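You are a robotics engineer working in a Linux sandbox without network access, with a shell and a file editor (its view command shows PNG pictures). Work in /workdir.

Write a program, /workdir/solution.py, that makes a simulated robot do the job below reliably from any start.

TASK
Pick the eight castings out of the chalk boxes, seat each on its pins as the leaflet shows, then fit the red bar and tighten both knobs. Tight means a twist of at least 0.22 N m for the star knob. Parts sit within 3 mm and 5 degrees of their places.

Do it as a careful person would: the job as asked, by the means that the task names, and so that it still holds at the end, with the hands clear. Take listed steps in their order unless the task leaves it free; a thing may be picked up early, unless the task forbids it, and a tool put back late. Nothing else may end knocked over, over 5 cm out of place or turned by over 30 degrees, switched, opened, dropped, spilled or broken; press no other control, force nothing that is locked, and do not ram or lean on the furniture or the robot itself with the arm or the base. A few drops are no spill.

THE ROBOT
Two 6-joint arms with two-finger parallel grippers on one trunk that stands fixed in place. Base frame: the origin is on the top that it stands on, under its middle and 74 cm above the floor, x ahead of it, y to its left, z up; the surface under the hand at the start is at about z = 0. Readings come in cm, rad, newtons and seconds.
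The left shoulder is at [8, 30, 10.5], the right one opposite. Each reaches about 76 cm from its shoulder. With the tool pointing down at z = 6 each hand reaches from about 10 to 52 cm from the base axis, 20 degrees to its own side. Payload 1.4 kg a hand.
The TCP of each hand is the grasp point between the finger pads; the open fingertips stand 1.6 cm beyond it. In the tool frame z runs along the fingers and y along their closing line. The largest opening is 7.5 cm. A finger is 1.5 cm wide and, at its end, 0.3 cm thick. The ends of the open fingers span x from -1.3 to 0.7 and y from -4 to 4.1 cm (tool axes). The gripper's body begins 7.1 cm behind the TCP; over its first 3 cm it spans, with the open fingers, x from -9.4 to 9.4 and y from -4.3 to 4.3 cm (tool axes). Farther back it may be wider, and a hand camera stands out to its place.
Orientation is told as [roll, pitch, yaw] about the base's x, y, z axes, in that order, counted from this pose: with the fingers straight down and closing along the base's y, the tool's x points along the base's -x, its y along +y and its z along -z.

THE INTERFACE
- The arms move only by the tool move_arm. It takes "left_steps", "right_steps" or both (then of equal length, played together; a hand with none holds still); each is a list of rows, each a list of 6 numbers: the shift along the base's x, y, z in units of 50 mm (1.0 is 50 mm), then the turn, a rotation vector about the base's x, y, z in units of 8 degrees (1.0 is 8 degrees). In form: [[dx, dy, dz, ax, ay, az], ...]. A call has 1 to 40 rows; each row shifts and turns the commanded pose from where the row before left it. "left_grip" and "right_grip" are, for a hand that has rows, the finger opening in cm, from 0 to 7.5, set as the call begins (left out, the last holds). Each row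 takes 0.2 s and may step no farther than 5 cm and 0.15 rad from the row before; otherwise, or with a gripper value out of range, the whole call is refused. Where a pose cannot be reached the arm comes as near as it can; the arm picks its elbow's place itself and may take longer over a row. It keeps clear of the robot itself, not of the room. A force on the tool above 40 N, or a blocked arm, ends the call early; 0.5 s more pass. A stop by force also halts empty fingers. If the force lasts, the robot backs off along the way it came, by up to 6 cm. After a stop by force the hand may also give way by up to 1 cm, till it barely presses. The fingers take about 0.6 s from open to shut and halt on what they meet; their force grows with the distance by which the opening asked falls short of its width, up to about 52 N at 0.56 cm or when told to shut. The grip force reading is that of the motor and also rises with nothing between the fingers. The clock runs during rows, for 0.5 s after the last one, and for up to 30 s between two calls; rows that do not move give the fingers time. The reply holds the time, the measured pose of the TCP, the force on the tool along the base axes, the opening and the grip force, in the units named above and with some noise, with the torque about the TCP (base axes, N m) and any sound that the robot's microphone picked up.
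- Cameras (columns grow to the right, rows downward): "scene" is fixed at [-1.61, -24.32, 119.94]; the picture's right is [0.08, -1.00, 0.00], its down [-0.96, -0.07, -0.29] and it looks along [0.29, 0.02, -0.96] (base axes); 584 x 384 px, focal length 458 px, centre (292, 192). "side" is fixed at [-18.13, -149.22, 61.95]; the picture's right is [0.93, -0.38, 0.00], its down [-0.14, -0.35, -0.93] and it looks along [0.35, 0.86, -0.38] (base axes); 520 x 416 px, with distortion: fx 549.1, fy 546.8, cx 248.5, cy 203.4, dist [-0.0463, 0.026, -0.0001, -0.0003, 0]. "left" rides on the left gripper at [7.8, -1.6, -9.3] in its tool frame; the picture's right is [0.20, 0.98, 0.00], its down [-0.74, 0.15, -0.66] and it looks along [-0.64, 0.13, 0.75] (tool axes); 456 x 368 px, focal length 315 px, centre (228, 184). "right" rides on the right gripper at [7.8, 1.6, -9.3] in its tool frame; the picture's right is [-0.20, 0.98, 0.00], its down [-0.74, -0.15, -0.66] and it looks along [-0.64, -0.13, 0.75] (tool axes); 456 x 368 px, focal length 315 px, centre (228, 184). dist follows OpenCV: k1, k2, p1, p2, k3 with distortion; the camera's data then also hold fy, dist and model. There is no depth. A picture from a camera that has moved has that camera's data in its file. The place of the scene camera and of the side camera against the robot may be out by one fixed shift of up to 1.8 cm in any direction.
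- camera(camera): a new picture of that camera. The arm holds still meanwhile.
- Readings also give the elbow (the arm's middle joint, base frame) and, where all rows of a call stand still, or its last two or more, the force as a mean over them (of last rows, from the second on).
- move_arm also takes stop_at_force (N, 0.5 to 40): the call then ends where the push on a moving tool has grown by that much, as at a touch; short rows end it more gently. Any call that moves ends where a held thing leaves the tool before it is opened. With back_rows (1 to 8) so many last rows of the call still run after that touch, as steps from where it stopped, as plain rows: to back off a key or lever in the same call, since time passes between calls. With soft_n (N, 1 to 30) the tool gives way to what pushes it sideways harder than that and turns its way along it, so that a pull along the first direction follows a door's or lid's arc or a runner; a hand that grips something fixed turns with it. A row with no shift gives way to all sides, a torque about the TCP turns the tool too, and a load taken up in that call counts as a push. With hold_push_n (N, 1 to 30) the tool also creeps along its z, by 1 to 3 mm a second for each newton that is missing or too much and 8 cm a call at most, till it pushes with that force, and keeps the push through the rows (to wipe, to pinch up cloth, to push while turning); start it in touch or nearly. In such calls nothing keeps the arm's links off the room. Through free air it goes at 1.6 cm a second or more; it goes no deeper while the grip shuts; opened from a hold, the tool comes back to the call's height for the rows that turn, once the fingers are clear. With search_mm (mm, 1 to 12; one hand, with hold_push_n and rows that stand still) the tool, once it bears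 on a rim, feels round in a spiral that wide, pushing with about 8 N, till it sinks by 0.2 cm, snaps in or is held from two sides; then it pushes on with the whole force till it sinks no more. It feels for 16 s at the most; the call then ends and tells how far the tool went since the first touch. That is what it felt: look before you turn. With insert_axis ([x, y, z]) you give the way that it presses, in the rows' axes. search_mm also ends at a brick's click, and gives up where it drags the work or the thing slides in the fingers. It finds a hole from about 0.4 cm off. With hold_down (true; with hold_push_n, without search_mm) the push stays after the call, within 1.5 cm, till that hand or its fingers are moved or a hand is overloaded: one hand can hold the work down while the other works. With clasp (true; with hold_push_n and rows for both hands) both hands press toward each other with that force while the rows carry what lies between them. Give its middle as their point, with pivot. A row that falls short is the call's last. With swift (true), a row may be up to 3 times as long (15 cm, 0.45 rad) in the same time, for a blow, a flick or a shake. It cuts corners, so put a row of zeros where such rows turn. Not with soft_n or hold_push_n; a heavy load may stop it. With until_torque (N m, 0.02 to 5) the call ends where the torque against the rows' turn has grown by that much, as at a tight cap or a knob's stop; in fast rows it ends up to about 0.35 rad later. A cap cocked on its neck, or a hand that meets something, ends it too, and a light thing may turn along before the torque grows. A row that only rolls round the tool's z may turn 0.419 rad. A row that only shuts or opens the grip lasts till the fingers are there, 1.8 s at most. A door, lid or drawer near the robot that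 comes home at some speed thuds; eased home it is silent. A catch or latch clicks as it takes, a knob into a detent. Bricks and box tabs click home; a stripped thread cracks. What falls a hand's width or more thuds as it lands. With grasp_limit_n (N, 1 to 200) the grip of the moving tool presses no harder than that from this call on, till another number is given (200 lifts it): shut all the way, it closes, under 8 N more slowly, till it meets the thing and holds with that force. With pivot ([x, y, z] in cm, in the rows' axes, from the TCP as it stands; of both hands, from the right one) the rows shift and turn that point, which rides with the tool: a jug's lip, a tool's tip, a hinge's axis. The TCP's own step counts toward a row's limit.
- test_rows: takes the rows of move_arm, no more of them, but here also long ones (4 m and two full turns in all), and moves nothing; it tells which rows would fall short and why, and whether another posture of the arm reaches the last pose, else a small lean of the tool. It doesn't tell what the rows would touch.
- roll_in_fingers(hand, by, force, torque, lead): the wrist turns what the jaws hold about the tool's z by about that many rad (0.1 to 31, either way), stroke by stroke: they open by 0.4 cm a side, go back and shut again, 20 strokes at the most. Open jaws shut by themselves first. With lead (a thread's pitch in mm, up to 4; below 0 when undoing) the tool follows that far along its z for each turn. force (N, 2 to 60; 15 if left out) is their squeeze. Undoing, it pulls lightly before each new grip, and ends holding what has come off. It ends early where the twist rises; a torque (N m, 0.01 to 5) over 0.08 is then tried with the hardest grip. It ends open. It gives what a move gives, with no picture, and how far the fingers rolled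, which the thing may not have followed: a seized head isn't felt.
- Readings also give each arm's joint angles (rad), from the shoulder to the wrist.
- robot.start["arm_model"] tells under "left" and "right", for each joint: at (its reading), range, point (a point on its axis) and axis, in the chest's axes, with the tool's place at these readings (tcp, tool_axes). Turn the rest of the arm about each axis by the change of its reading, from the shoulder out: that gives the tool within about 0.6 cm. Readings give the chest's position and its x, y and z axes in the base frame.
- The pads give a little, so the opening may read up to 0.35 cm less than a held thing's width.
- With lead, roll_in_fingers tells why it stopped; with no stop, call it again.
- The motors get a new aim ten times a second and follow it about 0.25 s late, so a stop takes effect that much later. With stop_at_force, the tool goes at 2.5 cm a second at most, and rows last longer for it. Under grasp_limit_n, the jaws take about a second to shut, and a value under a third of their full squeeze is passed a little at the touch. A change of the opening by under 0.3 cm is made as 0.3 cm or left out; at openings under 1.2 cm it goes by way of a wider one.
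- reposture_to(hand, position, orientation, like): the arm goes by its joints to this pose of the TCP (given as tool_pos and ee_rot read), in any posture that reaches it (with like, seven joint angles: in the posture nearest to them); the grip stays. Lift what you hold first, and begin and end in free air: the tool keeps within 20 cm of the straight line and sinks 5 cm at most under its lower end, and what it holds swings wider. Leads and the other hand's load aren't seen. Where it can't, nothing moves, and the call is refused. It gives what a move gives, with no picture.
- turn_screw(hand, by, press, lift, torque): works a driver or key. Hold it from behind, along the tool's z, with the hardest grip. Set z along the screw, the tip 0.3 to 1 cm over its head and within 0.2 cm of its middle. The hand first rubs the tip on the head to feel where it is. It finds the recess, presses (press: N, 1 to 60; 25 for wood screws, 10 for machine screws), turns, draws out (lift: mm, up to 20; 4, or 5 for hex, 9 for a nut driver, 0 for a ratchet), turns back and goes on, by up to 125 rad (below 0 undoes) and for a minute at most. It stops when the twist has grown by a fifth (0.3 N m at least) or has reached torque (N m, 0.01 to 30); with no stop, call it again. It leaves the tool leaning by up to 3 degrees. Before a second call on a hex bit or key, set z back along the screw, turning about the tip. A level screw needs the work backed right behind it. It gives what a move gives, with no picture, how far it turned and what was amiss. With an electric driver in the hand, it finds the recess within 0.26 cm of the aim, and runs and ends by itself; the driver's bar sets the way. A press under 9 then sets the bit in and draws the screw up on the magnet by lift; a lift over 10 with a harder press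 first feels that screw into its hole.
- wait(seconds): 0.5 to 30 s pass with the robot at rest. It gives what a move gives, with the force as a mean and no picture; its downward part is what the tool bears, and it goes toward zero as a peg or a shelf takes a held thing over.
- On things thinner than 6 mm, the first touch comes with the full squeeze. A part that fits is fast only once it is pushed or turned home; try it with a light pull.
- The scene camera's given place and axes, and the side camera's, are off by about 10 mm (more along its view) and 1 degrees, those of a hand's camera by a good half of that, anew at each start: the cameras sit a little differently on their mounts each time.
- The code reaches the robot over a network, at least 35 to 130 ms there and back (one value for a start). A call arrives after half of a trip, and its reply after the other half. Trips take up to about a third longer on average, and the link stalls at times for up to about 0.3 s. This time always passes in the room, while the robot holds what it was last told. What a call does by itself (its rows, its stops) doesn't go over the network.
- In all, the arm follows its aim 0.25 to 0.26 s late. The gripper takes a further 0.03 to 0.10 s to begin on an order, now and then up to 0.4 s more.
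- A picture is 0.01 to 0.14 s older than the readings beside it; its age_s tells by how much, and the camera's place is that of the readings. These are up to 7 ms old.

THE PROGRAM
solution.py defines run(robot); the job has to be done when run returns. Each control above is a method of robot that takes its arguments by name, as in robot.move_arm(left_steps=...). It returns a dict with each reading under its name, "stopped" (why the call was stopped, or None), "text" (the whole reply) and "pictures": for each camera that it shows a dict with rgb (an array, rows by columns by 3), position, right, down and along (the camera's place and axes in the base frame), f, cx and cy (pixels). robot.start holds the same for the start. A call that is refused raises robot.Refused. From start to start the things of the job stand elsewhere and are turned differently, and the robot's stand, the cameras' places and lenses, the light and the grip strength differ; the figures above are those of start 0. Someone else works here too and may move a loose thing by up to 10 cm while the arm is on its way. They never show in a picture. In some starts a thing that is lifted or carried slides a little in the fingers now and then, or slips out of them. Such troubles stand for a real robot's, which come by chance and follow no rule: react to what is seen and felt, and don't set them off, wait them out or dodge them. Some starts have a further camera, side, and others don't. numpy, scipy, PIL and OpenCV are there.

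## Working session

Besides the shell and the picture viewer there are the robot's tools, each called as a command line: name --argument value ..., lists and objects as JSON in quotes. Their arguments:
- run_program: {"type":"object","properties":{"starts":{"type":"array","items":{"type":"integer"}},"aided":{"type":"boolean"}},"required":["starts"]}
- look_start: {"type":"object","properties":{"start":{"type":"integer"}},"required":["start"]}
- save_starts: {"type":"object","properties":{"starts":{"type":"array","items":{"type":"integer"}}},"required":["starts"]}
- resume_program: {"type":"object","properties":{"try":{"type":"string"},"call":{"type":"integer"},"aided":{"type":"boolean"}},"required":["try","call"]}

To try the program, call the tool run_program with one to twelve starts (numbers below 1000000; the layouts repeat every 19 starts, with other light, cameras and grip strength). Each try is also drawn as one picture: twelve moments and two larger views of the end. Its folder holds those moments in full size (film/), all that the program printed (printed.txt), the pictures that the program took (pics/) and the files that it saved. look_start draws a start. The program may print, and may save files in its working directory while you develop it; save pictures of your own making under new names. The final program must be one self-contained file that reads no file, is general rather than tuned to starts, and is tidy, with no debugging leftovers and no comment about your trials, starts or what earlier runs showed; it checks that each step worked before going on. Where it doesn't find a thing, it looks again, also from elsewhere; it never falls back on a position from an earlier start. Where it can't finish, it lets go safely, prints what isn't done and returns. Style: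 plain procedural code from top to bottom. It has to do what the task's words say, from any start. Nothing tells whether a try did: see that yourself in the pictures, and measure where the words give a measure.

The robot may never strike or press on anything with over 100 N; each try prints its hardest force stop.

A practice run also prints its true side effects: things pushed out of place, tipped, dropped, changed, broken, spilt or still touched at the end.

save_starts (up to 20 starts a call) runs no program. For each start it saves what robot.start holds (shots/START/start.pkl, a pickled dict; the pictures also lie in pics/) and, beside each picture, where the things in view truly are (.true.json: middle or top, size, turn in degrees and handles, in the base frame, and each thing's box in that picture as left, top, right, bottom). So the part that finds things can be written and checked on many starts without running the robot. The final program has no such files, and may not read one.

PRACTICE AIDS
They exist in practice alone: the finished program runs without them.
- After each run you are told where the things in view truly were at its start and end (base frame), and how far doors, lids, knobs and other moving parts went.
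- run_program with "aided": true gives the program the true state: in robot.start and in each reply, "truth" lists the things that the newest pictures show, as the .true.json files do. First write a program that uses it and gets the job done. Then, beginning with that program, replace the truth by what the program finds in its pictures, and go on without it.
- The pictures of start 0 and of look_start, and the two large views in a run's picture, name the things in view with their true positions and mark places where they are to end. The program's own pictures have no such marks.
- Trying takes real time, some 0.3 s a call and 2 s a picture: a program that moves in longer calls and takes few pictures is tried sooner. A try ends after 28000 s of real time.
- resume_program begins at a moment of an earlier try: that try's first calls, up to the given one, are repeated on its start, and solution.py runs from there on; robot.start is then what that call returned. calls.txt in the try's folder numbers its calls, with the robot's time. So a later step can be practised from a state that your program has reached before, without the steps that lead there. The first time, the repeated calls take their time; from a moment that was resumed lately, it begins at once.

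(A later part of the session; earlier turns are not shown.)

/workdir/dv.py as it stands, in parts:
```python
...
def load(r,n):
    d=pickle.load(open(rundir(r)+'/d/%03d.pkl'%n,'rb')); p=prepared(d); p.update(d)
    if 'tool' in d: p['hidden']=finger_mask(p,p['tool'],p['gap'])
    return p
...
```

```bash
cd /workdir && cat src/80_handle.py src/85_bar.py src/90_run.py; cat hooks.py x1.py build.sh
```

```text
# ---------------------------------------------------------------- taking, carrying and setting down

def pick(job, arm, name, grip):
    """Takes a thing that has just been seen. Returns its pose in the tool's frame, or None."""
    model = job["models"][name]
    on_thing, width = model["grips"][grip], model["widths"][grip]
    tips = np.array([(0, way * width / 2, TIP) for way in (-1, 1)])
    over = model["relief"][:, 2].max() + 0.5 - apply(on_thing, tips)[:, 2].min()
    draw_maps(job)
    if not travel(job, arm, backed(job["places"][name] @ on_thing, over + 2.0)):
        return None
    for rise, opening in ((over, OPEN), (0.0, min(OPEN, width + 2.0))):
        if abs(arm["gap"] - OPEN) > 0.5:
            set_fingers(job, arm, OPEN)
        pic = look(job, arm)
        fit = match_near(pic, model, job["places"][name], 1.5 if rise else 0.6, 6 * DEG, ON_TABLE)
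        if not convincing(fit):
            slide(job, arm, backed(pic["tool"], 2.0), 2.0)
            return None
        note_sighting(job, pic, name, fit)
        if not rise:
            set_fingers(job, arm, opening)
        goal = backed(job["places"][name] @ on_thing, rise)
        slide(job, arm, goal, 0.8)
        settle(job, arm, goal, tips, 0.25 if rise else 0.18, 2)
    tool = tool_of(job, arm)
    set_fingers(job, arm, 0.0)
    held = inv(tool) @ job["places"][name]
    held = shift(y=inv(on_thing)[1, 3] - held[1, 3]) @ held
    if not width - 0.8 < arm["gap"] < width + 0.8:
        release(job, arm, width + 2.0, over + 1.0)
        return None
    forget(job, name)
    draw_maps(job)
    arm["load"] = apply(held, model["relief"][::23] * [1, 1, 0])
    slide(job, arm, backed(tool, 4.0), 1.0)
    return held


def release(job, arm, opening, rise):
    """Opens the fingers and draws them straight back."""
    tool = tool_of(job, arm)
    set_fingers(job, arm, min(OPEN, opening))
    arm["load"] = np.zeros((0, 3))
    slide(job, arm, backed(tool, rise), 0.8)


def check_hold(job, arm, pic, model, held):
    """The thing's pose in the tool's frame as this picture shows it; None if it isn't there as expected."""
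    if arm["gap"] < 0.6:
        return None
    fit = match_near(pic, model, pic["tool"] @ held, 0.5, 8 * DEG, IN_HAND)
    seen = inv(pic["tool"]) @ fit["pose"]
    if model["kind"] == "bar":
        seen = seen @ shift((inv(seen) @ held)[0, 3])
    return seen if fit["match"] > 0.6 else None


def set_down(job, arm, name, held, spot):
    """Lays the held thing on the table."""
    model = job["models"][name]
    travel(job, arm, backed(spot @ inv(held), 3.5))
    seen = check_hold(job, arm, look(job, arm), model, held)
    held = held if seen is None else seen
    goal = shift(z=0.1) @ spot @ inv(held)
    for rise in (1.4, 0.0):
        slide(job, arm, backed(goal, rise), 0.5, touching=not rise)
    place = levelled(tool_of(job, arm) @ held, 0.0)
    release(job, arm, arm["gap"] + 2.0, 4.0)
    claim(job, name, place)


def line_up(job, arm, model, held, nest, rise, tolerance, tries):
    """Brings the held thing to this height over its nest, by sight. Returns its hold and its misses."""
    for attempt in range(tries + 1):
        pic = look(job, arm)
        jig = see_jig(job, pic)
        held = check_hold(job, arm, pic, model, held)
        if held is None:
            return None, None
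        goal = jig @ shift(z=rise) @ nest
        misses = apply(pic["tool"] @ held, model["marks"]) - apply(goal, model["marks"])
        if attempt == tries or (norm(misses[:, :2], axis=1).max() < tolerance and abs(misses[:, 2]).max() < 0.3):
            return held, misses
        slide(job, arm, goal @ inv(held), 0.6)
        settle(job, arm, goal @ inv(held), apply(held, model["marks"]), tolerance, 2)


def seat(job, arm, name, held, turned):
    """Lowers a held casting onto its pins and lets go. False if it is still in the hand."""
    model = job["models"][name]
    nest = model["nest"] @ turn(z=turned)
    travel(job, arm, jig_of(job["belief"]) @ shift(z=model["entry"] + 1.5) @ nest @ inv(held))
    for _ in range(3):
        held, misses = line_up(job, arm, model, held, nest, model["entry"] + 0.45, 0.13, 5)
        if held is None:
            return False
        above = tool_of(job, arm) @ held
        above[:3, 3] -= misses.mean(0)
        for rise in (2.0, 1.0, 0.0):
            goal = shift(z=rise - model["entry"] - 0.45) @ above @ inv(held)
            slide(job, arm, goal, 0.4, touching=True)
            if tool_of(job, arm)[2, 3] > goal[2, 3] + 0.5:
                break
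        else:
            release(job, arm, arm["gap"] + 1.1, 4.2)
            return True
        slide(job, arm, above @ inv(held), 0.6)
    return False


def seated(job, arm, name):
    """Whether a casting lies in its nest, as the hand's camera sees it."""
    model = job["models"][name]
    set_fingers(job, arm, OPEN)
    pic = look(job, arm)
    nest = see_jig(job, pic) @ model["nest"]
    fit = match_near(pic, model, nest, 0.25, 0, ON_TABLE)
    return convincing(fit) and norm(apply(fit["pose"], model["marks"]) - apply(nest, model["marks"]), axis=1).max() < 0.3


def load_casting(job, name):
    for _ in range(8):
        if not find(job, name):
            return False
        plan = plan_move(job, name)
        if plan is None:
            return False
        arm = job["arms"][plan["side"]]
        held = pick(job, arm, name, plan["grip"])
        if held is None:
            continue
        if plan["spot"] is not None:
            set_down(job, arm, name, held, plan["spot"])
        elif seat(job, arm, name, held, plan["turn"]) and seated(job, arm, name):
            job["places"][name] = jig_of(job["belief"]) @ job["models"][name]["nest"]
            job["done"].add(name)
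            job["sure"].add(name)
            return True
        else:
            return False
    return False


def view_bar_end(job, arm, held):
    """Brings the free hand to where it sees the held bar's nearer end. Returns that hand, or None."""
    helper = job["arms"][SIDES[arm["side"] == "left"]]
    way = np.sign(BASE[helper["side"]][1])
    draw_maps(job, standing=arm)
    target = apply(jig_of(job["belief"]), (0, way * (STUD_Y - 2), STUD_TOP))
    cost, pose = view_from(job, helper["side"], target, -way * 45 * DEG, (22, 26, 30, 36, 42), 2.0)
    set_fingers(job, helper, OPEN)
    arrived = np.isfinite(cost) and swing_to(job, helper, joints_for(job, helper["side"], pose))
    draw_maps(job)
    return helper if arrived else None


def bar_by_helper(job, helper, expected):
    """The bar's pose on the jig as the free hand sees it, given about where it is."""
    pic = look(job, helper)
    jig = see_jig(job, pic)
    rows, columns = np.indices(pic["hidden"].shape)
    along = on_plane(pic, inv(jig) @ pic["pose"], np.dstack([columns, rows]), expected[2, 3])[0][..., 1]
    pic["hidden"] = np.maximum(pic["hidden"], along * np.sign(BASE[helper["side"]][1]) < 7).astype(np.float32)
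    fit = match_near(pic, job["models"]["red bar"], jig @ expected, 1.2, 0, np.array([0.02, 0.01, 0.02, 0.6, 0.3, 0.15]))
    return inv(jig) @ fit["pose"] if fit["match"] > 0.6 else None

# ---------------------------------------------------------------- the job

def new_job(robot):
    models = {name: casting_model(name) for name in NESTS}
    models.update({"red bar": bar_model(), "left knob": knob_model(1), "right knob": knob_model(-1)})
    return {"robot": robot, "arms": {side: new_arm(robot.start, side) for side in SIDES}, "models": models,
            "outlines": jig_map(), "jig relief": jig_relief(), "belief": np.zeros(len(DOUBT)),
            "doubt": np.diag(DOUBT ** 2), "scene fix": np.eye(4), "jig seen": False, "leaflet": None,
            "places": {}, "sure": set(), "done": set(), "dead ends": [], "bare": np.zeros(MAP[1], bool)}


def get_bearings(job):
    """Parks the arms, finds the jig and the leaflet, calibrates both arms, and surveys the table."""
    draw_maps(job)
    for arm in job["arms"].values():
        drive(job, arm, joint_path(arm["q"], TUCKED + [arm["q"][0], 0, 0, 0, 0, 0], 0.0, 5.0), rest=0)
        park(job, arm, AWAY)
    pic = scene_picture(job)
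    score, rough = spot_rectangle(pic, "blue", PLATE_HALF, PLATE_TOP)
    if score < 0.2:
        return False
    job["belief"][JIG_AT] = *rough[:2, 3], yaw_of(rough), PLATE_TOP
    job["jig seen"], job["leaflet"] = True, spot_leaflet(pic, rough)
    draw_maps(job)
    for side in sorted(SIDES, key=lambda side: -norm(rough[:2, 3] - BASE[side])):
        if not calibrate(job, job["arms"][side], 5 if norm(rough[:2, 3] - BASE[side]) < 48 else 3):
            return False
    job["scene fix"] = shift(*(jig_of(job["belief"]) - rough)[:2, 3])
    pic["pose"] = job["scene fix"] @ pic["given"]
    job["leaflet"] = spot_leaflet(pic, jig_of(job["belief"]))
    survey(job, pic)
    return True


def run(robot):
    job = new_job(robot)
    if not get_bearings(job):
        print("Not done: the jig was not found.")
        return
    for name in NESTS:
        if not load_casting(job, name):
            print("Not done:", name)
            return
# development only: wraps the functions of sol.py with tracing
import pickle as _pk, time as _tm, os as _os, traceback as _tb
np.set_printoptions(precision=2,suppress=True,linewidth=200)
_S=dict(n=0,t=0.,pic=0,depth=0,calls=0,job=None)
_os.makedirs('d',exist_ok=True)
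def _p(*a): print('%4d %6.1f'%(_S['calls'],_S['t']),'  '*_S['depth']+' '.join(str(x) for x in a),flush=True)
def _fmt(x):
    if isinstance(x,np.ndarray) and x.shape==(4,4): return '<%.2f %.2f %.2f yaw %.1f tilt %.1f>'%(*x[:3,3],yaw_of(x if x[2,2]>0 else x@DOWN)/DEG,tilt_of(x if x[2,2]>0 else x@DOWN)/DEG)
    if isinstance(x,dict):
        if 'robot' in x or 'shade' in x: return ''
        if 'command' in x: return x['side']
        if 'relief' in x: return x.get('name',x['kind'])
        return '{'+' '.join('%s=%s'%(k,_fmt(v)) for k,v in x.items() if k not in('covariance','good'))+'}'
    if isinstance(x,(float,np.floating)): return '%.2f'%x
    if isinstance(x,tuple): return '('+' '.join(_fmt(v) for v in x)+')'
    if isinstance(x,np.ndarray): return str(x).replace('\n','') if x.size<12 else ''
    return str(x)
def _trace(name,enter=True):
    f=globals().get(name)
    if f is None: return
    def g(*a,**k):
        if enter: _p(name,*[_fmt(x) for x in a]); _S['depth']+=1
        try: r=f(*a,**k)
        finally:
            if enter: _S['depth']-=1
        if r is not None or not enter: _p('=>' if enter else name,_fmt(r))
        return r
    globals()[name]=g
class _Robot:
    def __init__(s,r): s.r=r; s.start=r.start; s.Refused=r.Refused
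    def __getattr__(s,n):
        f=getattr(s.r,n)
        def g(**k):
            r=f(**k); _S['calls']+=1
            if 'time_s' in r: _S['t']=r['time_s']
            if r.get('stopped'): _p('STOPPED',r['stopped'])
            if n not in('move_arm','camera'): _p(n,k,r['text'].replace('\n',' | ')[:900])
            elif n=='move_arm':
                ex=[l for l in r['text'].split('\n') if l and not l.startswith(('left_','right_','time_s','chest','left joints','right joints','stops so far'))]
                if ex: _p('TEXT',' | '.join(ex)[:400])
            _S['last']=r
            return r
        return g
_drive=drive
def drive(job,arm,path,rest=2,touching=False,**k):
    q0=arm['q'].copy(); r=_drive(job,arm,path,rest,touching,**k); s=arm['side']
    e=tool_of(job,arm)[:3,3]-pose_at(job['belief'],s,path[-1])[:3,3]
    _p('drive',s[0],len(path),'err',e,'dq',np.degrees(arm['q']-path[-1]),'F',_S['last'][s+'_wrist_force'],'gap',arm['gap'])
    _S.setdefault('moves',[]).append((s,q0,np.array(path),arm['q'].copy(),arm['command'].copy(),touching))
    return r
_look=look
def look(job,arm):
    p=_look(job,arm); _S['pic']+=1; p['n']=_S['pic']; _p('look #%d'%p['n'],_fmt(p['tool']))
    _pk.dump({k:v for k,v in p.items() if k not in('colour','shade','red','blue','hidden')}|dict(belief=job['belief'].copy(),mount=arm['mount'],places=dict(job['places']),call=_S['calls']),open('d/%03d.pkl'%p['n'],'wb'))
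    return p
_scene=scene_picture
def scene_picture(job):
    p=_scene(job); _S['pic']+=1; p['n']=_S['pic']; _p('scene #%d'%p['n'])
    _pk.dump({k:v for k,v in p.items() if k not in('colour','shade','red','blue')}|dict(belief=job['belief'].copy()),open('d/%03d.pkl'%p['n'],'wb'))
    return p
_mn=match_near
def match_near(pic,model,T,*a,**k):
    f=_mn(pic,model,T,*a,**k); d=untwist(inv(T)@f['pose'])
    if f['match']>.5 or a[0]!=.25:
        _p('match',_fmt(model),'%.2f seen %.2f'%(f['match'],f['seen']),'d',np.degrees(d[:3]),d[3:])
    with open('d/fits.pkl','ab') as o: _pk.dump((pic.get('n'),model.get('name',model['kind']),inv(pic['pose'])@T,inv(pic['pose'])@f['pose'],f['match']),o)
    return f
_learn=learn
def learn(job,pic,place,fit):
    d=untwist(inv(place(job['belief']))@fit['pose']); r=_learn(job,pic,place,fit)
    if place is jig_of: _p('jig n',fit['count'],'%.2f'%fit['match'],np.degrees(d[:3]),d[3:])
    return r
_sv=survey
def survey(job,pic):
    _sv(job,pic); _p('survey',{n:_fmt(T) for n,T in job['places'].items() if n not in job['sure']},'leaflet',_fmt(job['leaflet']))
_cal=calibrate
def calibrate(job,arm,n):
    r=_cal(job,arm,n); _p('calibrated',r,job['belief'][:4],np.degrees(job['belief'][ARM_AT[arm['side']]]),untwist(inv(arm['given_mount'])@arm['mount'])); return r
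_pm=plan_move
def plan_move(job,name,*a,**k):
    r=_pm(job,name,*a,**k); m=job['models'][name]
    _p('plan',name,_fmt(job['places'][name]),_fmt(r),'' if r is None else 'lean %d cost %.1f'%(m['leans'][r['grip']]/DEG,m['costs'][r['grip']])); return r
_sf=set_fingers
def set_fingers(job,arm,opening,**k):
    r=_sf(job,arm,opening,**k); _p('fingers %.1f'%opening,'gap',arm['gap'],'force',r[arm['side']+'_grasp_force']); return r
def _checkpoint(name):
    f=globals().get(name)
    if f is None: return
    def g(job,*a,**k):
        _pk.dump({x:v for x,v in job.items() if x not in('robot','models','outlines','jig relief','close map','wide map')},open('d/job_%d.pkl'%_S['calls'],'wb'))
        _p('CHECKPOINT',name,*[_fmt(x) for x in a]); return f(job,*a,**k)
    globals()[name]=g
for _n in ('find','pick','seat','seated','set_down','line_up','recognise','fit_bar','screw_on','lower_bar','recover','put_back','in_place','tighten','insert'): _trace(_n)
for _n in ('load_casting','install'): _checkpoint(_n)
def resumed(robot,path):
    job=new_job.__wrapped__(robot,path) if hasattr(new_job,'__wrapped__') else None
    return job
def load_job(robot,path):
    saved=_pk.load(open(path,'rb')); global new_arm
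    keep=new_arm; new_arm=lambda start,side: saved['arms'][side]
    job=new_job(robot); new_arm=keep; job.update(saved); draw_maps(job); _S['calls']=int(path.split('_')[-1][:-4]); return job
_run=run
def run(robot):
    t=_tm.time()
    try: (globals().get('experiment') or _run)(_Robot(robot))
    except Exception: print(_tb.format_exc())
    _pk.dump(_S.get('moves'),open('d/moves.pkl','wb')); _p('END real',round(_tm.time()-t))
def _truth(r,word):
    return [(t['name'],t.get('centre'),t.get('yaw')) for t in r.get('truth',[]) if word in t['name']]
def probe(robot,job):
    arm=job['arms']['left']; out=[]
    for a in job['arms'].values(): 
        drive(job, a, joint_path(a["q"], TUCKED + [a["q"][0], 0, 0, 0, 0, 0], 0.0, 5.0), rest=0); park(job,a,ASIDE)
    def test(poses):
        rows=[]; b=forward('left',arm['command'])
        for T in poses:
            rows.append(np.r_[(T-b)[:3,3]/5,untwist(T@inv(b))[:3]/(8*DEG)].tolist()); b=T
        try: return robot.r.test_rows(left_steps=rows)
        except robot.Refused as e: return dict(text='REFUSED '+str(e))
    n=0
    for az in (0,-1.2):
        swing_to(job,arm,TUCKED+[az,0,0,0,0,0])
        for z in (2.0,8.0):
            for lean in ((-24,-8,8,24,44) if az==0 else (-8,16)):
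                for yaw in (range(-150,151,15) if az==0 else range(-120,121,30)):
                    P=[shift(*BASE['left'],z)@turn(z=az)@shift(r)@turn(z=yaw*DEG)@turn(y=-lean*DEG)@DOWN for r in np.arange(32,3,-1.)]
                    r=test(P); out.append((az,z,lean,yaw,np.array(P),r['text'])); n+=1
                    if n in(8,11,30): print(az,z,lean,yaw,{k:v for k,v in r.items() if k!='pictures'})
        _pk.dump(out,open('d/probe.pkl','wb'))
    swing_to(job,arm,TUCKED)
    T=shift(24,30,6)@DOWN; travel(job,arm,T)
    r=robot.move_arm(left_steps=[[-.5,0,0,0,0,0]]*8); print({k:v for k,v in r.items() if k!='pictures'}); take_reply(job,arm,r)
    r=robot.move_arm(left_steps=[[0,0,0,0,0,0]]*3); print(r['left_tool_pos'])
    r=robot.move_arm(left_steps=[[.2,0,0,0,0,0]]*5+[[0]*6]*2); print(r['left_tool_pos'])
    for k in range(3):
        T=shift(30+3*k,30-4*k,9)@turn(z=.3*k)@DOWN
        r=robot.reposture_to(hand='left',position=T[:3,3].tolist(),orientation=Rotation.from_matrix((T@DOWN)[:3,:3]).as_euler('xyz').tolist()); take_reply(job,arm,r)
        arm['command']=inverse('left',T)
        for d in ((1,0,1),(-1,0,-1),(0,1,0),(0,-1,0),(1,0,-1),(-1,0,1)): slide(job,arm,shift(*np.array(d)*2)@tool_of(job,arm))
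def do_bar(job):
    name='red bar'; model=job['models'][name]
    for k in range(3):
        if not find(job,name): return
        plan=plan_move(job,name); arm=job['arms'][plan['side']]
        held=pick(job,arm,name,plan['grip'])
        if held is None: continue
        if plan['spot'] is None: break
        set_down(job,arm,name,held,plan['spot'])
    nest=model['nest']@turn(z=plan['turn'])
    travel(job, arm, jig_of(job["belief"]) @ shift(z=model["entry"] + 1.5) @ nest @ inv(held))
    held,misses=line_up(job,arm,model,held,nest,model['entry']+.8,.3,2)
    helper=view_bar_end(job,arm,held)
    def both():
        pic=look(job,arm); jig=see_jig(job,pic); h=check_hold(job,arm,pic,model,held); mine=inv(jig)@pic['tool']@h
        his=bar_by_helper(job,helper,mine)
        _p('HOLDER',apply(mine,model['marks']).ravel(),'HELPER',None if his is None else apply(his,model['marks']).ravel(),_truth(_S['last'],'bar'))
        return h if his is None else h@shift((inv(mine)@his)[0,3])
    for attempt in range(4):
        held=both()
        held,misses=line_up(job,arm,model,held,nest,model['entry']+.3,.12,5)
        held=both()
        above = tool_of(job, arm) @ held; above[:3, 3] -= misses.mean(0)
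        for rise in (1.3,.6,0):
            goal = shift(z=rise - model["entry"] - 0.3) @ above @ inv(held)
            slide(job, arm, goal, 0.3, touching=True); held=both()
            if tool_of(job, arm)[2, 3] > goal[2, 3] + 0.5: break
        else: break
        slide(job, arm, above @ inv(held), 0.6)
    release(job,arm,arm['gap']+2,4); set_fingers(job,arm,OPEN); look(job,arm); look(job,helper)
    job['places'][name]=jig_of(job['belief'])@nest; job['done'].add(name); job['sure'].add(name)
def do_knob(job,name):
    model=job['models'][name]; robot=job['robot']
    for k in range(4):
        if not find(job,name): return
        plan=plan_move(job,name); arm=job['arms'][plan['side']]
        held=pick(job,arm,name,plan['grip'])
        if held is None: continue
        if plan['spot'] is None: break
        set_down(job,arm,name,held,plan['spot'])
    nest=model['nest']@turn(z=plan['turn'])
    travel(job, arm, jig_of(job["belief"]) @ shift(z=model["entry"] + 1.5) @ nest @ inv(held))
    held,misses=line_up(job,arm,model,held,nest,model['entry']+.3,.1,5)
    above = tool_of(job, arm) @ held; above[:3, 3] -= misses.mean(0)
    def where():
        pic=look(job,arm); jig=see_jig(job,pic); fit=match_near(pic,model,pic['tool']@held,.6,30*DEG,IN_HAND*2)
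        _p('KNOB',_fmt(inv(jig)@fit['pose']),'tool',_fmt(inv(jig)@pic['tool']),'q5',arm['q'][5],_truth(_S['last'],'knob'))
    for down in (.6,1.1):
        slide(job,arm,shift(z=-down)@above@inv(held),.3,touching=True); where()
    _pk.dump({x:v for x,v in job.items() if x not in('robot','models','outlines','jig relief','close map','wide map')}|dict(held=held,side=arm['side']),open('d/job_%d.pkl'%_S['calls'],'wb'))
    for k in range(8):
        r=take_reply(job,arm,robot.roll_in_fingers(hand=arm['side'],by=6.3,force=20,torque=.35,lead=1.25)); where()
        if 'tight' in r['text'] or 'twist' in r['text']: break
    T=shift(z=5)@read_pose(r,arm['side']); set_fingers(job,arm,6)
    r=take_reply(job,arm,robot.move_arm(**{arm['side']+'_steps':[[0,0,.25,0,0,0]]*4}))
    r=take_reply(job,arm,robot.reposture_to(hand=arm['side'],position=T[:3,3].tolist(),orientation=Rotation.from_matrix((T@DOWN)[:3,:3]).as_euler('xyz').tolist())); arm['command']=inverse(arm['side'],T); arm['load']=np.zeros((0,3))
    job['places'][name]=jig_of(job['belief'])@nest; job['done'].add(name); job['sure'].add(name)
def experiment(robot):
    job=new_job(robot); draw_maps(job)
    if _os.getcwd().endswith('start3'): return probe(robot,job)
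    get_bearings(job)
    do_bar(job)
    for name in('left knob','right knob'):
        try: do_knob(job,name)
        except Exception: print(_tb.format_exc())
#!/bin/bash
# ./build.sh [extra.py] : sol.py = the program; solution.py = program + tracing (+ experiment)
cd /workdir; cat src/*.py > sol.py; cat sol.py hooks.py $1 > solution.py; python -m pyflakes sol.py 2>/dev/null; python -c "import sol"
```

```bash
cd /workdir && cat t_plan.py t7.py pl.py dv.py ed.py t_probe2.py vis.py truth.py; ls runs runs/008*
```

```text
from sol import *
import pickle,time,truth,sys
from t_app import TN
from vis import save,grid
np.set_printoptions(precision=2,suppress=True,linewidth=170)
t=time.time()
M={n:casting_model(n) for n in NESTS}; M['bar']=bar_model(); M['left knob']=knob_model(1); M['right knob']=knob_model(-1); print(time.time()-t)
JY={0:(32,-25),1:(31,-26),2:(31,-25),3:(32,9),4:(32,-5),5:(27,20),6:(27,-9),7:(32,5),8:(32,-14),9:(32,25),10:(32.3,-25),11:(27,14),12:(32,25),13:(32,19),14:(32,-25),15:(32,-5),16:(27,21),17:(27,29),18:(32,-16)}
def setup(s):
    T=truth.things(s); job=dict(models=M,belief=np.zeros(29),places={},leaflet=None); job['jig seen']=True; job['jig relief']=jig_relief()
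    job['belief'][:4]=*JY[s],0,1
    job['leaflet']=np.array([[JY[s][0]+24,JY[s][1]-21],[JY[s][0]+24,JY[s][1]+21]],float)
    for n in NESTS:
        x=[t for t in T if t['name']==TN[n]]
        if not x: continue
        b=M[n]['bosses']; mid=((b[:,:2]+b[:,2:3]).max(0)+(b[:,:2]-b[:,2:3]).min(0))/2
        job['places'][n]=flat(*x[0]['centre'][:2],(x[0]['yaw']+90)*DEG)@shift(*-mid)
    x=[t for t in T if 'bar' in t['name']][0]; job['places']['bar']=flat(*x['centre'][:2],x['yaw']*DEG)
    for n,x in zip(('right knob','left knob'),sorted([t for t in T if 'knob' in t['name']],key=lambda t:t['centre'][1])): job['places'][n]=flat(*x['centre'][:2],x['yaw']*DEG)
    return job
for s in range(19 if __name__=='__main__' else 0):
    job=setup(s); out=[]; t=time.time()
    for n in M:
        if n not in job['places']: out.append('?'); continue
        o=''
        for k in range(3):
            p=plan_move(job,n)
            if p is None: o+='FAIL(%s %s)'%(n,job['places'][n][:2,3]); break
            g=p['grip']; o+=p['side'][0].upper()+'%d/%.1f'%(M[n]['leans'][g]/DEG,M[n]['costs'][g]-(abs(M[n]['leans'][g]-6*DEG)/.35)**2)
            if p['spot'] is None: break
            job['places'][n]=p['spot']; o+='>'
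        out.append(o); job['places'][n]=jig_of(job['belief'])@M[n]['nest']
    print(s,round(time.time()-t),' '.join(out))
from sol import *
import pickle,glob
np.set_printoptions(precision=2,suppress=True,linewidth=200)
def getjob(path):
    import sol
    saved=pickle.load(open(path,'rb')); sol.new_arm=lambda start,side: saved['arms'][side]
    class R: start=None
    job=new_job(R); job.update(saved); draw_maps(job); return job
if __name__=='__main__':
    job=getjob('runs/007_start7/d/job_28.pkl'); name='far steering arm'; m=job['models'][name]
    draw_maps(job,name); print(job['places'][name])
    for s in SIDES:
        t=table_costs(job,s,m,job['places'][name]); f=nest_costs(job,s,m)[0]
        print(s,np.isfinite(t).sum(),np.isfinite(f).sum(),np.flatnonzero(np.isfinite(f)),np.flatnonzero(np.isfinite(t)))
    print(len(free_spots(job,m)))
    from vis import save
    save('a',(np.dstack([job['bare']*200,job['wide map'].clip(0,5)*50,job['bare']*200]))[::-1,::-1].astype(np.uint8))
import sys,re,glob
# pl.py RUN START [from_call [to_call]] : compact log
d=glob.glob('/workdir/runs/%03d_start%s'%(int(sys.argv[1]),sys.argv[2]))[0]
a=int(sys.argv[3]) if len(sys.argv)>3 else 0; b=int(sys.argv[4]) if len(sys.argv)>4 else 10**9
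skip=sys.argv[5].split(',') if len(sys.argv)>5 else []
for l in open(d+'/printed.txt'):
    l=l.rstrip()
    m=re.match(r'\s*(\d+) ',l)
    if m and not a<=int(m[1])<=b: continue
    if any(s in l for s in skip): continue
    if ' | ' in l and 'time_s' in l:
        h=re.search(r"'hand': '(\w+)'",l); other={'left':'right','right':'left'}[h[1]] if h else 'zzz'
        l=' | '.join(x for x in l.split(' | ') if not x.startswith((other,'chest')) and 'elbow' not in x and 'wrist_force' not in x).replace(h[1]+'_','')
        print(l[:520])
    else: print(l[:230])
from sol import *
import pickle,glob,sys
from vis import save,grid
np.set_printoptions(precision=2,suppress=True,linewidth=200)
M={n:casting_model(n) for n in NESTS}; M['bar']=M['red bar']=bar_model(); M['knob']=M['left knob']=knob_model(1); M['right knob']=knob_model(-1)
def rundir(r): return glob.glob('/workdir/runs/%03d_start%s'%(int(str(r).split('_')[0]),str(r).split('_')[1] if '_' in str(r) else '*'))[0]
def load(r,n):
    d=pickle.load(open(rundir(r)+'/d/%03d.pkl'%n,'rb')); p=prepared(d); p.update(d)
    if 'tool' in d: p['hidden']=finger_mask(p,p['tool'],p['gap'])
    return p
def fits(r):
    out=[]
    try:
        with open(rundir(r)+'/d/fits.pkl','rb') as f:
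            while True: out.append(pickle.load(f))
    except (EOFError,FileNotFoundError): return out
def draw(p,z=2,fl=()):
    im=cv2.resize(p['rgb'],None,fx=z,fy=z,interpolation=cv2.INTER_CUBIC)
    cv2.drawContours(im,cv2.findContours((cv2.resize(p['hidden'],None,fx=z,fy=z)>.5).astype(np.uint8),cv2.RETR_LIST,cv2.CHAIN_APPROX_NONE)[0],-1,(80,80,255),1)
    for m,T,c in fl:
        for u in project(p,T,edges_of(m,p,T)[:,0]): cv2.circle(im,(int(u[0]*z*4),int(u[1]*z*4)),3,c,-1,cv2.LINE_AA,2)
    cv2.putText(im,str(p.get('n','')),(5,20),0,.7,(255,255,0),2); return im
if __name__=='__main__':
    r=sys.argv[1]; F=fits(r); ims=[]; ns=[int(a) for a in sys.argv[2:]]; z=2 if len(ns)<=4 else 1.35
    for n in ns:
        p=load(r,n); f=[x for x in F if x[0]==n]; f=sorted(f,key=lambda x:-x[4])[:1] if len(f)>3 else f[-1:]
        ims.append(draw(p,z,[(M[x[1]],p['pose']@x[3],(0,255,0)) for x in f]))
    H=max(i.shape[0] for i in ims);W=max(i.shape[1] for i in ims)
    save('a',grid([np.pad(i,((0,H-i.shape[0]),(0,W-i.shape[1]),(0,0))) for i in ims],min(len(ims),2 if len(ns)<=4 else 3)))
def sub(p,*pairs):
    p='/workdir/src/'+p; s=open(p).read()
    for a,b in zip(pairs[::2],pairs[1::2]):
        assert a in s,(p,a); s=s.replace(a,b)
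    open(p,'w').write(s)
def func(p,name,new):
    import re
    p='/workdir/src/'+p; s=open(p).read()
    m=re.search(r'^def %s\(.*?(?=^def |^# -----|\Z)'%name,s,re.S|re.M); assert m,(p,name)
    tail=s[m.end():]
    s=s[:m.start()]+(new.strip('\n')+('\n\n\n' if tail else '\n') if new else '')+tail
    open(p,'w').write(s)
from sol import *
import pickle,re
from scipy.optimize import least_squares
np.set_printoptions(precision=2,suppress=True,linewidth=200)
L=pickle.load(open('probeL.pkl','rb')); T=np.array([l[4] for l in L]); Q=inverse('left',T)
def gaps(p,T,Q):
    balls=p[:28].reshape(7,4); ra,ha,rb,px,py,ph=p[28:]
    w=np.einsum('kij,nj->kni',T[:,:3,:3],balls[:,:3])+T[:,None,:3,3]-[*BASE['left'],0]
    col=np.hypot(np.hypot(w[...,0],w[...,1]),np.maximum(w[...,2]-ha,0))-ra
    d=abs(w)-[px,py,ph]; plate=norm(np.maximum(d,0),axis=2)+np.minimum(d.max(2),0)
    return np.stack([col,plate],-1)-balls[:,3,None]
def out(d):
    U=T.copy(); v=T[:,:2,3]-BASE['left']; U[:,:2,3]+=d*v/norm(v,axis=1,keepdims=True); return U,inverse('left',U)
To,Qo=out(4);Ti,Qi=out(-1.5)
rng=np.random.default_rng(0); best=None
p0=np.r_[0,4,0.5,1.5, 0,-4,0.5,1.5, -3,5,-6,2.5, -3,-5,-6,2.5, -7,3,-9,3, 7.8,0,-9.3,3, -4.4,0,-13,5, 4,10,3,5,10,2]
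for k in range(12):
    f=lambda p:np.r_[gaps(p,T,Q).reshape(len(T),-1).min(1),.05*(p-p0)]
    r=least_squares(lambda p:np.r_[f(p),np.minimum(gaps(p,To,Qo).reshape(len(T),-1).min(1)-1.5,0),np.maximum(gaps(p,Ti,Qi).reshape(len(T),-1).min(1)+.3,0)],p0+rng.normal(0,1.5,34)*(k>0),loss='soft_l1',f_scale=.4)
    if best is None or r.cost<best.cost: best=r
p=best.x; print(p[:28].reshape(7,4),p[28:]); g=gaps(p,T,Q); e=g.reshape(len(T),-1).min(1); print(len(e),e.std(),np.percentile(e,[0,2,10,50,90,98,100]))
print(np.bincount(g.reshape(len(T),-1).argmin(1),minlength=14).reshape(7,2))
for l,x in zip(L,e):
    if abs(x)>.7: print(l[:4],round(x,1))
import numpy as np,cv2,pickle
from kin import *
np.set_printoptions(precision=3,suppress=True,linewidth=170)
def proj(T,p,P):
    c=(P-T[:3,3])@T[:3,:3]
    return np.stack([p['cx']+p['f']*c[...,0]/c[...,2],p['cy']+p['f']*c[...,1]/c[...,2]],-1)
def topview(p,T,x0,x1,y0,y1,z,res,img=None):
    xs=np.arange(x1,x0,-res); ys=np.arange(y1,y0,-res)
    X,Y=np.meshgrid(xs,ys,indexing='ij')
    uv=proj(T,p,np.stack([X,Y,0*X+z],-1)).astype(np.float32)-0.5
    return cv2.remap(p['rgb'] if img is None else img,uv[...,0],uv[...,1],cv2.INTER_CUBIC)
def grid(l,n):
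    l=list(l)
    while len(l)%n: l.append(l[0]*0)
    return np.vstack([np.hstack(l[i:i+n]) for i in range(0,len(l),n)])
def save(n,im): cv2.imwrite('v/'+n+'.png',im[...,::-1] if im.ndim==3 else im)

def scatter(x,y,c=None,title='',W=330,H=330,lim=None,s=None):
    import numpy as np,cv2
    im=np.full((H,W,3),255,np.uint8); x=np.asarray(x,float);y=np.asarray(y,float)
    x0,x1,y0,y1=lim or (x.min(),x.max()+1e-6,y.min(),y.max()+1e-6)
    P=lambda a,b:(int(35+(a-x0)/(x1-x0)*(W-45)),int(H-20-(b-y0)/(y1-y0)*(H-40)))
    for lo,hi,ax in((x0,x1,0),(y0,y1,1)):
        st=min([m*10.**e for e in range(-4,4) for m in(1,2,5) if m*10.**e>(hi-lo)/8])
        for t in np.arange(np.ceil(lo/st)*st,hi,st):
            a,b=(P(t,y0),P(t,y1)) if ax==0 else (P(x0,t),P(x1,t))
            cv2.line(im,a,b,(215,215,215) if abs(t)>1e-9 else (120,120,120)); cv2.putText(im,'%g'%round(t,4),(a[0]-10,H-5) if ax==0 else (0,a[1]+4),0,.33,(0,0,0))
    col=[(220,0,0),(0,150,0),(0,0,230),(220,140,0),(160,0,160),(0,170,170),(90,90,90),(255,100,180)]
    for i in range(len(x)): cv2.circle(im,P(x[i],y[i]),2 if s is None else int(s[i]),col[0 if c is None else int(c[i])%8],-1,cv2.LINE_AA)
    cv2.putText(im,title,(40,14),0,.45,(0,0,0)); return im
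import json,glob
def things(s):
    out=[]
    for c in ['scene','side','left','right']:
        try: t=json.load(open(f'shots/{s}/pics/000_{c}.true.json'))['things']
        except FileNotFoundError: continue
        for x in t:
            if not any(o['name']==x['name'] and o['centre']==x['centre'] for o in out): out.append(x)
    return out
runs:
002_start10
003_start10
004_start10
005_start10
006_start10
007_start10
007_start3
007_start7
008_start10
008_start13
008_start3
008_start7
008_start8

runs/008_start10:
calls.txt
d
film
film.png
pics
printed.txt
solution.py

runs/008_start13:
calls.txt
d
film
film.png
pics
printed.txt
solution.py

runs/008_start3:
calls.txt
d
film
film.png
pics
printed.txt
solution.py

runs/008_start7:
calls.txt
d
film
film.png
pics
printed.txt
solution.py

runs/008_start8:
calls.txt
d
film
film.png
pics
printed.txt
solution.py
```

View /workdir/start0/pics/000_scene.png

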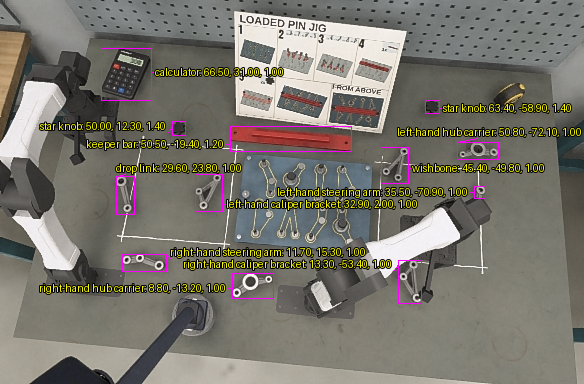

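```bash
cd /workdir && ls runs/008_start10/d/job* runs/008_start8/d/job* runs/008_start13/d/job* runs/008_start7/d/job*; grep -n "KNOB\|roll_in" runs/008_start10/printed.txt | cut -c1-330 | head -50; tail -5 runs/008_start10/calls.txt
```

```text
runs/008_start10/d/job_178.pkl
runs/008_start13/d/job_183.pkl
runs/008_start13/d/job_256.pkl
runs/008_start7/d/job_105.pkl
runs/008_start7/d/job_161.pkl
runs/008_start8/d/job_165.pkl
runs/008_start8/d/job_214.pkl
341: 176  295.4 KNOB <0.01 -15.87 4.77 yaw -15.8 tilt 0.8> tool <0.17 -15.93 7.30 yaw -13.6 tilt 1.8> q5 0.11494339949248959 [('star knob', [32.0, -9.2, 6.7], -77.0), ('star knob', [32.3, -41.0, 7.0], -135.0)]
346: 178  297.5 KNOB <-0.29 -15.70 4.51 yaw -15.4 tilt 0.8> tool <-0.15 -15.74 7.04 yaw -13.5 tilt 2.1> q5 0.11539053135430988 [('star knob', [32.0, -9.2, 6.7], -77.0), ('star knob', [32.0, -40.8, 6.7], -135.0)]
347: 179  330.3 roll_in_fingers {'hand': 'right', 'by': 6.3, 'force': 20, 'torque': 0.35, 'lead': 1.25} time_s: 330.3 | left_tool_pos: [18.19, 54.41, 18.94] | left_ee_rot: [0.0, -0.229, 1.075] | left_wrist_force: [0.0, 1.1, -0.5] | left_mean force: [0.4, 0.49, -0.07] | left_torque: [0.05, -0.03, 0.02] | left_finger_gap: 7.49 | l
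351: 180  330.3 KNOB <0.03 -15.89 3.75 yaw -68.3 tilt 2.0> tool <0.08 -15.83 5.99 yaw -60.5 tilt 6.2> q5 -0.5894285096697571 [('star knob', [32.0, -9.2, 6.7], -77.0), ('star knob', [32.0, -40.8, 6.6], -122.0)]
352: 181  361.6 roll_in_fingers {'hand': 'right', 'by': 6.3, 'force': 20, 'torque': 0.35, 'lead': 1.25} time_s: 361.6 | left_tool_pos: [18.17, 54.35, 19.0] | left_ee_rot: [0.0, -0.229, 1.077] | left_wrist_force: [-1.2, -0.1, -0.5] | left_mean force: [0.26, 0.35, 0.02] | left_torque: [0.06, 0.04, 0.01] | left_finger_gap: 7.49 | l
356: 182  361.6 KNOB <0.12 -15.80 2.66 yaw -48.4 tilt 3.7> tool <0.11 -15.59 5.30 yaw -53.6 tilt 5.1> q5 -0.49411028382366706 [('star knob', [32.0, -9.2, 6.7], -77.0), ('star knob', [32.0, -40.8, 6.5], -110.0)]
358: 183  444.2 roll_in_fingers {'hand': 'right', 'by': 6.3, 'force': 20, 'torque': 0.35, 'lead': 1.25} time_s: 444.2 | left_tool_pos: [18.17, 54.22, 19.03] | left_ee_rot: [-0.003, -0.229, 1.077] | left_wrist_force: [0.1, 0.7, -0.4] | left_mean force: [0.32, 0.2, -0.35] | left_torque: [0.04, 0.02, 0.0] | left_finger_gap: 7.49 | 
362: 184  444.2 KNOB <-0.89 -15.72 0.33 yaw -127.8 tilt 6.4> tool <-0.26 -15.97 2.78 yaw -107.6 tilt 4.7> q5 -1.344981709386214 [('star knob', [32.0, -9.2, 6.7], -77.0), ('star knob', [32.0, -40.8, 6.4], -9.0)]
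183 444.2 s roll_in_fingers
184 444.3 s camera
185 445.5 s move_arm
186 446.8 s move_arm
187 447.6 s reposture_to
```

```bash
cd /workdir && grep -n "KNOB\|roll_in" runs/008_start8/printed.txt | cut -c1-300 | head -30; python pl.py 8 8 | grep -n "roll_in" | head -3; cat shots/0/pics/000_scene.true.json | python -c "
import json,sys
for t in json.load(sys.stdin)['things']: print(t)" | cut -c1-250
```

```text
311: 163  329.8 KNOB <-0.27 16.01 4.49 yaw 74.7 tilt 0.2> tool <-0.12 16.04 7.11 yaw -44.2 tilt 2.0> q5 0.08157236810517365 [('star knob', [32.0, 0.8, 6.7], 135.0), ('star knob', [41.6, -36.3, 1.4], 104.0)]
316: 165  332.1 KNOB <-0.28 16.02 4.51 yaw 74.9 tilt 0.2> tool <-0.15 16.05 7.13 yaw -44.2 tilt 1.8> q5 0.08181030132652199 [('star knob', [32.0, 0.8, 6.7], 134.0), ('star knob', [41.6, -36.3, 1.4], 104.0)]
318: 166  365.3 roll_in_fingers {'hand': 'left', 'by': 6.3, 'force': 20, 'torque': 0.35, 'lead': 1.25} time_s: 365.3 | left_tool_pos: [32.0, 0.84, 7.01] | left_ee_rot: [-0.03, -0.07, -2.555] | left_wrist_force: [4.8, -2.7, 0.4] | left_torque: [0.0, -0.02, 0.07] | left_finger_gap: 3.44 | left_grasp_f
322: 167  365.3 KNOB <-0.61 16.30 3.13 yaw -50.7 tilt 4.5> tool <0.49 16.13 5.62 yaw -149.0 tilt 3.8> q5 -1.6463201816096413 [('star knob', [32.0, 0.8, 6.7], 26.0), ('star knob', [41.6, -36.3, 1.4], 104.0)]
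323: 168  436.5 roll_in_fingers {'hand': 'left', 'by': 6.3, 'force': 20, 'torque': 0.35, 'lead': 1.25} time_s: 436.5 | left_tool_pos: [32.15, 0.62, 6.4] | left_ee_rot: [0.049, -0.05, -2.955] | left_wrist_force: [1.3, -2.8, 0.8] | left_mean force: [2.11, -2.45, 1.05] | left_torque: [0.06, 0.03, 0.01]
327: 169  436.5 KNOB <0.10 16.01 2.47 yaw -26.0 tilt 3.2> tool <0.52 15.93 4.99 yaw -171.1 tilt 0.7> q5 -2.0430657523542717 [('star knob', [32.0, 0.8, 6.7], 25.0), ('star knob', [41.6, -36.3, 1.4], 104.0)]
329: 170  498.9 roll_in_fingers {'hand': 'left', 'by': 6.3, 'force': 20, 'torque': 0.35, 'lead': 1.25} time_s: 498.9 | left_tool_pos: [31.64, 0.93, 5.68] | left_ee_rot: [-0.051, -0.078, -1.649] | left_wrist_force: [-2.1, 1.5, -1.4] | left_mean force: [-1.2, 1.74, -0.82] | left_torque: [0.01, -0.01, 
333: 171  498.9 KNOB <0.32 15.37 1.82 yaw -4.9 tilt 3.1> tool <0.11 16.11 4.32 yaw -96.7 tilt 2.2> q5 -0.7648509040223697 [('star knob', [32.0, 0.8, 6.7], 25.0), ('star knob', [41.6, -36.3, 1.4], 104.0)]
410: 212  564.2 KNOB <-1.59 -15.77 4.16 yaw -0.1 tilt 7.0> tool <-1.03 -15.88 6.88 yaw -1.2 tilt 8.7> q5 0.04180871635956774 [('star knob', [32.0, 0.8, 6.7], 25.0), ('star knob', [30.9, -30.8, 6.5], 120.0)]
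415: 214  566.9 KNOB <-2.27 -15.73 3.81 yaw 0.4 tilt 7.9> tool <-1.66 -15.85 6.51 yaw -1.3 tilt 9.8> q5 0.041519140484818244 [('star knob', [32.0, 0.8, 6.7], 25.0), ('star knob', [30.2, -30.8, 6.1], 120.0)]
417: 215  603.4 roll_in_fingers {'hand': 'right', 'by': 6.3, 'force': 20, 'torque': 0.35, 'lead': 1.25} time_s: 603.4 | left_tool_pos: [16.21, 57.37, 19.55] | left_ee_rot: [0.187, -0.194, 0.323] | left_wrist_force: [0.2, 1.3, 0.1] | left_mean force: [0.3, 0.96, 0.63] | left_torque: [-0.03, -0.03, -0
421: 216  603.4 KNOB <-1.64 -15.92 3.89 yaw 71.8 tilt 7.5> tool <-0.66 -15.75 6.56 yaw 87.1 tilt 7.8> q5 1.4293886955301378 [('star knob', [32.0, 0.8, 6.7], 25.0), ('star knob', [28.0, -29.1, 3.0], -109.0)]
423: 217  605.7 roll_in_fingers {'hand': 'right', 'by': 6.3, 'force': 20, 'torque': 0.35, 'lead': 1.25} time_s: 605.7 | left_tool_pos: [16.21, 57.37, 19.55] | left_ee_rot: [0.187, -0.194, 0.323] | left_wrist_force: [-0.6, 0.5, 1.7] | left_mean force: [0.38, 1.11, 0.49] | left_torque: [0.0, 0.0, 0.0]
427: 218  605.7 KNOB <-1.62 -15.94 3.89 yaw 70.7 tilt 7.3> tool <-0.68 -15.75 6.55 yaw 87.1 tilt 7.8> q5 1.4291112917026312 [('star knob', [32.0, 0.8, 6.7], 25.0), ('star knob', [28.0, -29.1, 3.0], -109.0)]
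429: 219  608.1 roll_in_fingers {'hand': 'right', 'by': 6.3, 'force': 20, 'torque': 0.35, 'lead': 1.25} time_s: 608.1 | left_tool_pos: [16.21, 57.37, 19.55] | left_ee_rot: [0.187, -0.194, 0.323] | left_wrist_force: [0.1, 1.1, 0.3] | left_mean force: [0.37, 0.82, 0.54] | left_torque: [-0.03, -0.03, 0
433: 220  608.1 KNOB <-1.74 -15.84 3.88 yaw 72.8 tilt 7.2> tool <-0.68 -15.74 6.54 yaw 87.1 tilt 7.8> q5 1.4291489264079442 [('star knob', [32.0, 0.8, 6.7], 25.0), ('star knob', [28.0, -29.1, 3.0], -109.0)]
435: 221  610.4 roll_in_fingers {'hand': 'right', 'by': 6.3, 'force': 20, 'torque': 0.35, 'lead': 1.25} time_s: 610.4 | left_tool_pos: [16.2, 57.37, 19.56] | left_ee_rot: [0.187, -0.194, 0.323] | left_wrist_force: [1.4, -0.3, 1.0] | left_mean force: [0.24, 1.02, 0.46] | left_torque: [-0.03, -0.02, -
439: 222  610.4 KNOB <-1.70 -15.88 3.85 yaw 72.3 tilt 7.5> tool <-0.69 -15.74 6.53 yaw 87.1 tilt 7.8> q5 1.4292582362512651 [('star knob', [32.0, 0.8, 6.7], 25.0), ('star knob', [28.0, -29.1, 3.0], -109.0)]
441: 223  612.7 roll_in_fingers {'hand': 'right', 'by': 6.3, 'force': 20, 'torque': 0.35, 'lead': 1.25} time_s: 612.7 | left_tool_pos: [16.2, 57.37, 19.56] | left_ee_rot: [0.188, -0.194, 0.323] | left_wrist_force: [0.1, 0.2, -0.8] | left_mean force: [0.17, 0.75, 0.24] | left_torque: [-0.06, -0.02, -
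445: 224  612.7 KNOB <-1.75 -15.87 3.87 yaw 73.1 tilt 7.8> tool <-0.70 -15.73 6.52 yaw 87.1 tilt 7.8> q5 1.42925901011428 [('star knob', [32.0, 0.8, 6.7], 25.0), ('star knob', [28.0, -29.1, 3.0], -109.0)]
447: 225  615.0 roll_in_fingers {'hand': 'right', 'by': 6.3, 'force': 20, 'torque': 0.35, 'lead': 1.25} time_s: 615.0 | left_tool_pos: [16.19, 57.37, 19.57] | left_ee_rot: [0.188, -0.194, 0.325] | left_wrist_force: [0.4, 1.2, 0.9] | left_mean force: [0.45, 0.88, 0.45] | left_torque: [-0.05, -0.02, -
451: 226  615.0 KNOB <-1.70 -15.82 3.81 yaw 72.4 tilt 7.5> tool <-0.71 -15.73 6.51 yaw 87.1 tilt 7.8> q5 1.4291420902814977 [('star knob', [32.0, 0.8, 6.7], 25.0), ('star knob', [28.0, -29.1, 3.0], -109.0)]
453: 227  617.4 roll_in_fingers {'hand': 'right', 'by': 6.3, 'force': 20, 'torque': 0.35, 'lead': 1.25} time_s: 617.4 | left_tool_pos: [16.19, 57.37, 19.57] | left_ee_rot: [0.188, -0.194, 0.325] | left_wrist_force: [0.7, 1.8, 1.2] | left_mean force: [0.45, 1.14, 0.56] | left_torque: [-0.07, 0.02, -0
457: 228  617.4 KNOB <-1.72 -15.87 3.82 yaw 71.6 tilt 7.7> tool <-0.72 -15.73 6.51 yaw 87.1 tilt 7.8> q5 1.4291855195125152 [('star knob', [32.0, 0.8, 6.7], 25.0), ('star knob', [28.0, -29.1, 3.0], -109.0)]
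459: 229  619.7 roll_in_fingers {'hand': 'right', 'by': 6.3, 'force': 20, 'torque': 0.35, 'lead': 1.25} time_s: 619.7 | left_tool_pos: [16.19, 57.37, 19.57] | left_ee_rot: [0.188, -0.194, 0.325] | left_wrist_force: [0.7, 0.7, 0.0] | left_mean force: [0.57, 1.05, 0.73] | left_torque: [-0.01, 0.02, -0
463: 230  619.7 KNOB <-1.77 -15.85 3.84 yaw 72.9 tilt 7.3> tool <-0.73 -15.73 6.50 yaw 87.1 tilt 7.8> q5 1.429215418602682 [('star knob', [32.0, 0.8, 6.7], 25.0), ('star knob', [28.0, -29.1, 3.0], -109.0)]
318: 166  365.3 roll_in_fingers {'hand': 'left', 'by': 6.3, 'force': 20, 'torque': 0.35, 'lead': 1.25} time_s: 365.3 | tool_pos: [32.0, 0.84, 7.01] | ee_rot: [-0.03, -0.07, -2.555] | torque: [0.0, -0.02, 0.07] | finger_gap: 3.44 | grasp_force: 19.2 | joint angles: [0.927, 0.487, 0.0, 1.424, 1.264, 1.504, -1.632] | fingers rolled: 2.182 | strokes: 5 | stopped: the arm has no room for the strokes
323: 168  436.5 roll_in_fingers {'hand': 'left', 'by': 6.3, 'force': 20, 'torque': 0.35, 'lead': 1.25} time_s: 436.5 | tool_pos: [32.15, 0.62, 6.4] | ee_rot: [0.049, -0.05, -2.955] | mean force: [2.11, -2.45, 1.05] | torque: [0.06, 0.03, 0.01] | finger_gap: 7.48 | grasp_force: 0.1 | joint angles: [0.915, 0.382, 0.0, 1.602, 1.134, 1.503, -2.039] | fingers rolled: 0.052 | strokes: 3
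329: 170  498.9 roll_in_fingers {'hand': 'left', 'by': 6.3, 'force': 20, 'torque': 0.35, 'lead': 1.25} time_s: 498.9 | tool_pos: [31.64, 0.93, 5.68] | ee_rot: [-0.051, -0.078, -1.649] | mean force: [-1.2, 1.74, -0.82] | torque: [0.01, -0.01, -0.07] | finger_gap: 7.5 | grasp_force: 0.1 | joint angles: [0.887, 0.572, 0.0, 1.347, 1.199, 1.48, -0.763] | fingers rolled: 0.017 | strokes: 3 | stopped: the twist at the wrist rose to the torque ask
{'name': 'left-hand steering arm', 'centre': [35.5, -70.9, 1.0], 'size': [4.9, 10.5, 2.0], 'yaw': -126.0, 'tilt': 0, 'foot_top_z': [0.0, 2.0], 'box': [474, 186, 485, 198]}
{'name': 'right-hand hub carrier', 'centre': [8.8, -13.2, 1.0], 'size': [5.4, 10.4, 2.0], 'yaw': -136.0, 'tilt': 0, 'foot_top_z': [0.0, 2.0], 'box': [232, 273, 273, 298]}
{'name': 'drop link', 'centre': [29.6, 23.8, 1.0], 'size': [3.0, 10.6, 2.0], 'yaw': -66.0, 'tilt': 0, 'foot_top_z': [0.0, 2.0], 'box': [116, 176, 134, 214]}
{'name': 'right-hand caliper bracket', 'centre': [13.3, -53.4, 1.0], 'size': [5.0, 10.6, 2.0], 'yaw': 97.0, 'tilt': 0, 'foot_top_z': [0.0, 2.0], 'box': [398, 260, 421, 303]}
{'name': 'left-hand caliper bracket', 'centre': [32.9, 2.0, 1.0], 'size': [5.0, 10.6, 2.0], 'yaw': -108.0, 'tilt': 0, 'foot_top_z': [0.0, 2.0], 'box': [195, 174, 222, 211]}
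{'name': 'wishbone', 'centre': [45.4, -49.8, 1.0], 'size': [5.6, 9.9, 2.0], 'yaw': 66.0, 'tilt': 0, 'foot_top_z': [0.0, 2.0], 'box': [381, 147, 408, 183]}
{'name': 'right-hand steering arm', 'centre': [11.7, 15.3, 1.0], 'size': [4.9, 10.5, 2.0], 'yaw': -167.0, 'tilt': 0, 'foot_top_z': [0.0, 2.0], 'box': [122, 254, 166, 271]}
{'name': 'left-hand hub carrier', 'centre': [50.8, -72.1, 1.0], 'size': [5.4, 10.4, 2.0], 'yaw': -7.0, 'tilt': 0, 'foot_top_z': [0.0, 2.0], 'box': [457, 142, 498, 159]}
{'name': 'keeper bar', 'centre': [50.5, -19.4, 1.2], 'size': [34.4, 4.4, 2.4], 'yaw': -90.0, 'tilt': 0, 'foot_top_z': [0.0, 2.4], 'box': [230, 126, 351, 151]}
{'name': 'star knob', 'centre': [50.0, 12.3, 1.4], 'size': [3.8, 3.5, 2.7], 'yaw': 14.0, 'tilt': 0, 'foot_top_z': [0.0, 2.7], 'box': [172, 121, 185, 135]}
{'name': 'star knob', 'centre': [63.4, -58.9, 1.4], 'size': [3.8, 3.5, 2.7], 'yaw': 2.0, 'tilt': 0, 'foot_top_z': [0.0, 2.7], 'box': [425, 100, 439, 113]}
{'name': 'calculator', 'centre': [66.5, 31.0, 1.0], 'size': [10.0, 14.5, 2.0], 'yaw': -102.0, 'tilt': 0, 'foot_top_z': [0.0, 2.0], 'box': [101, 48, 151, 100]}
```

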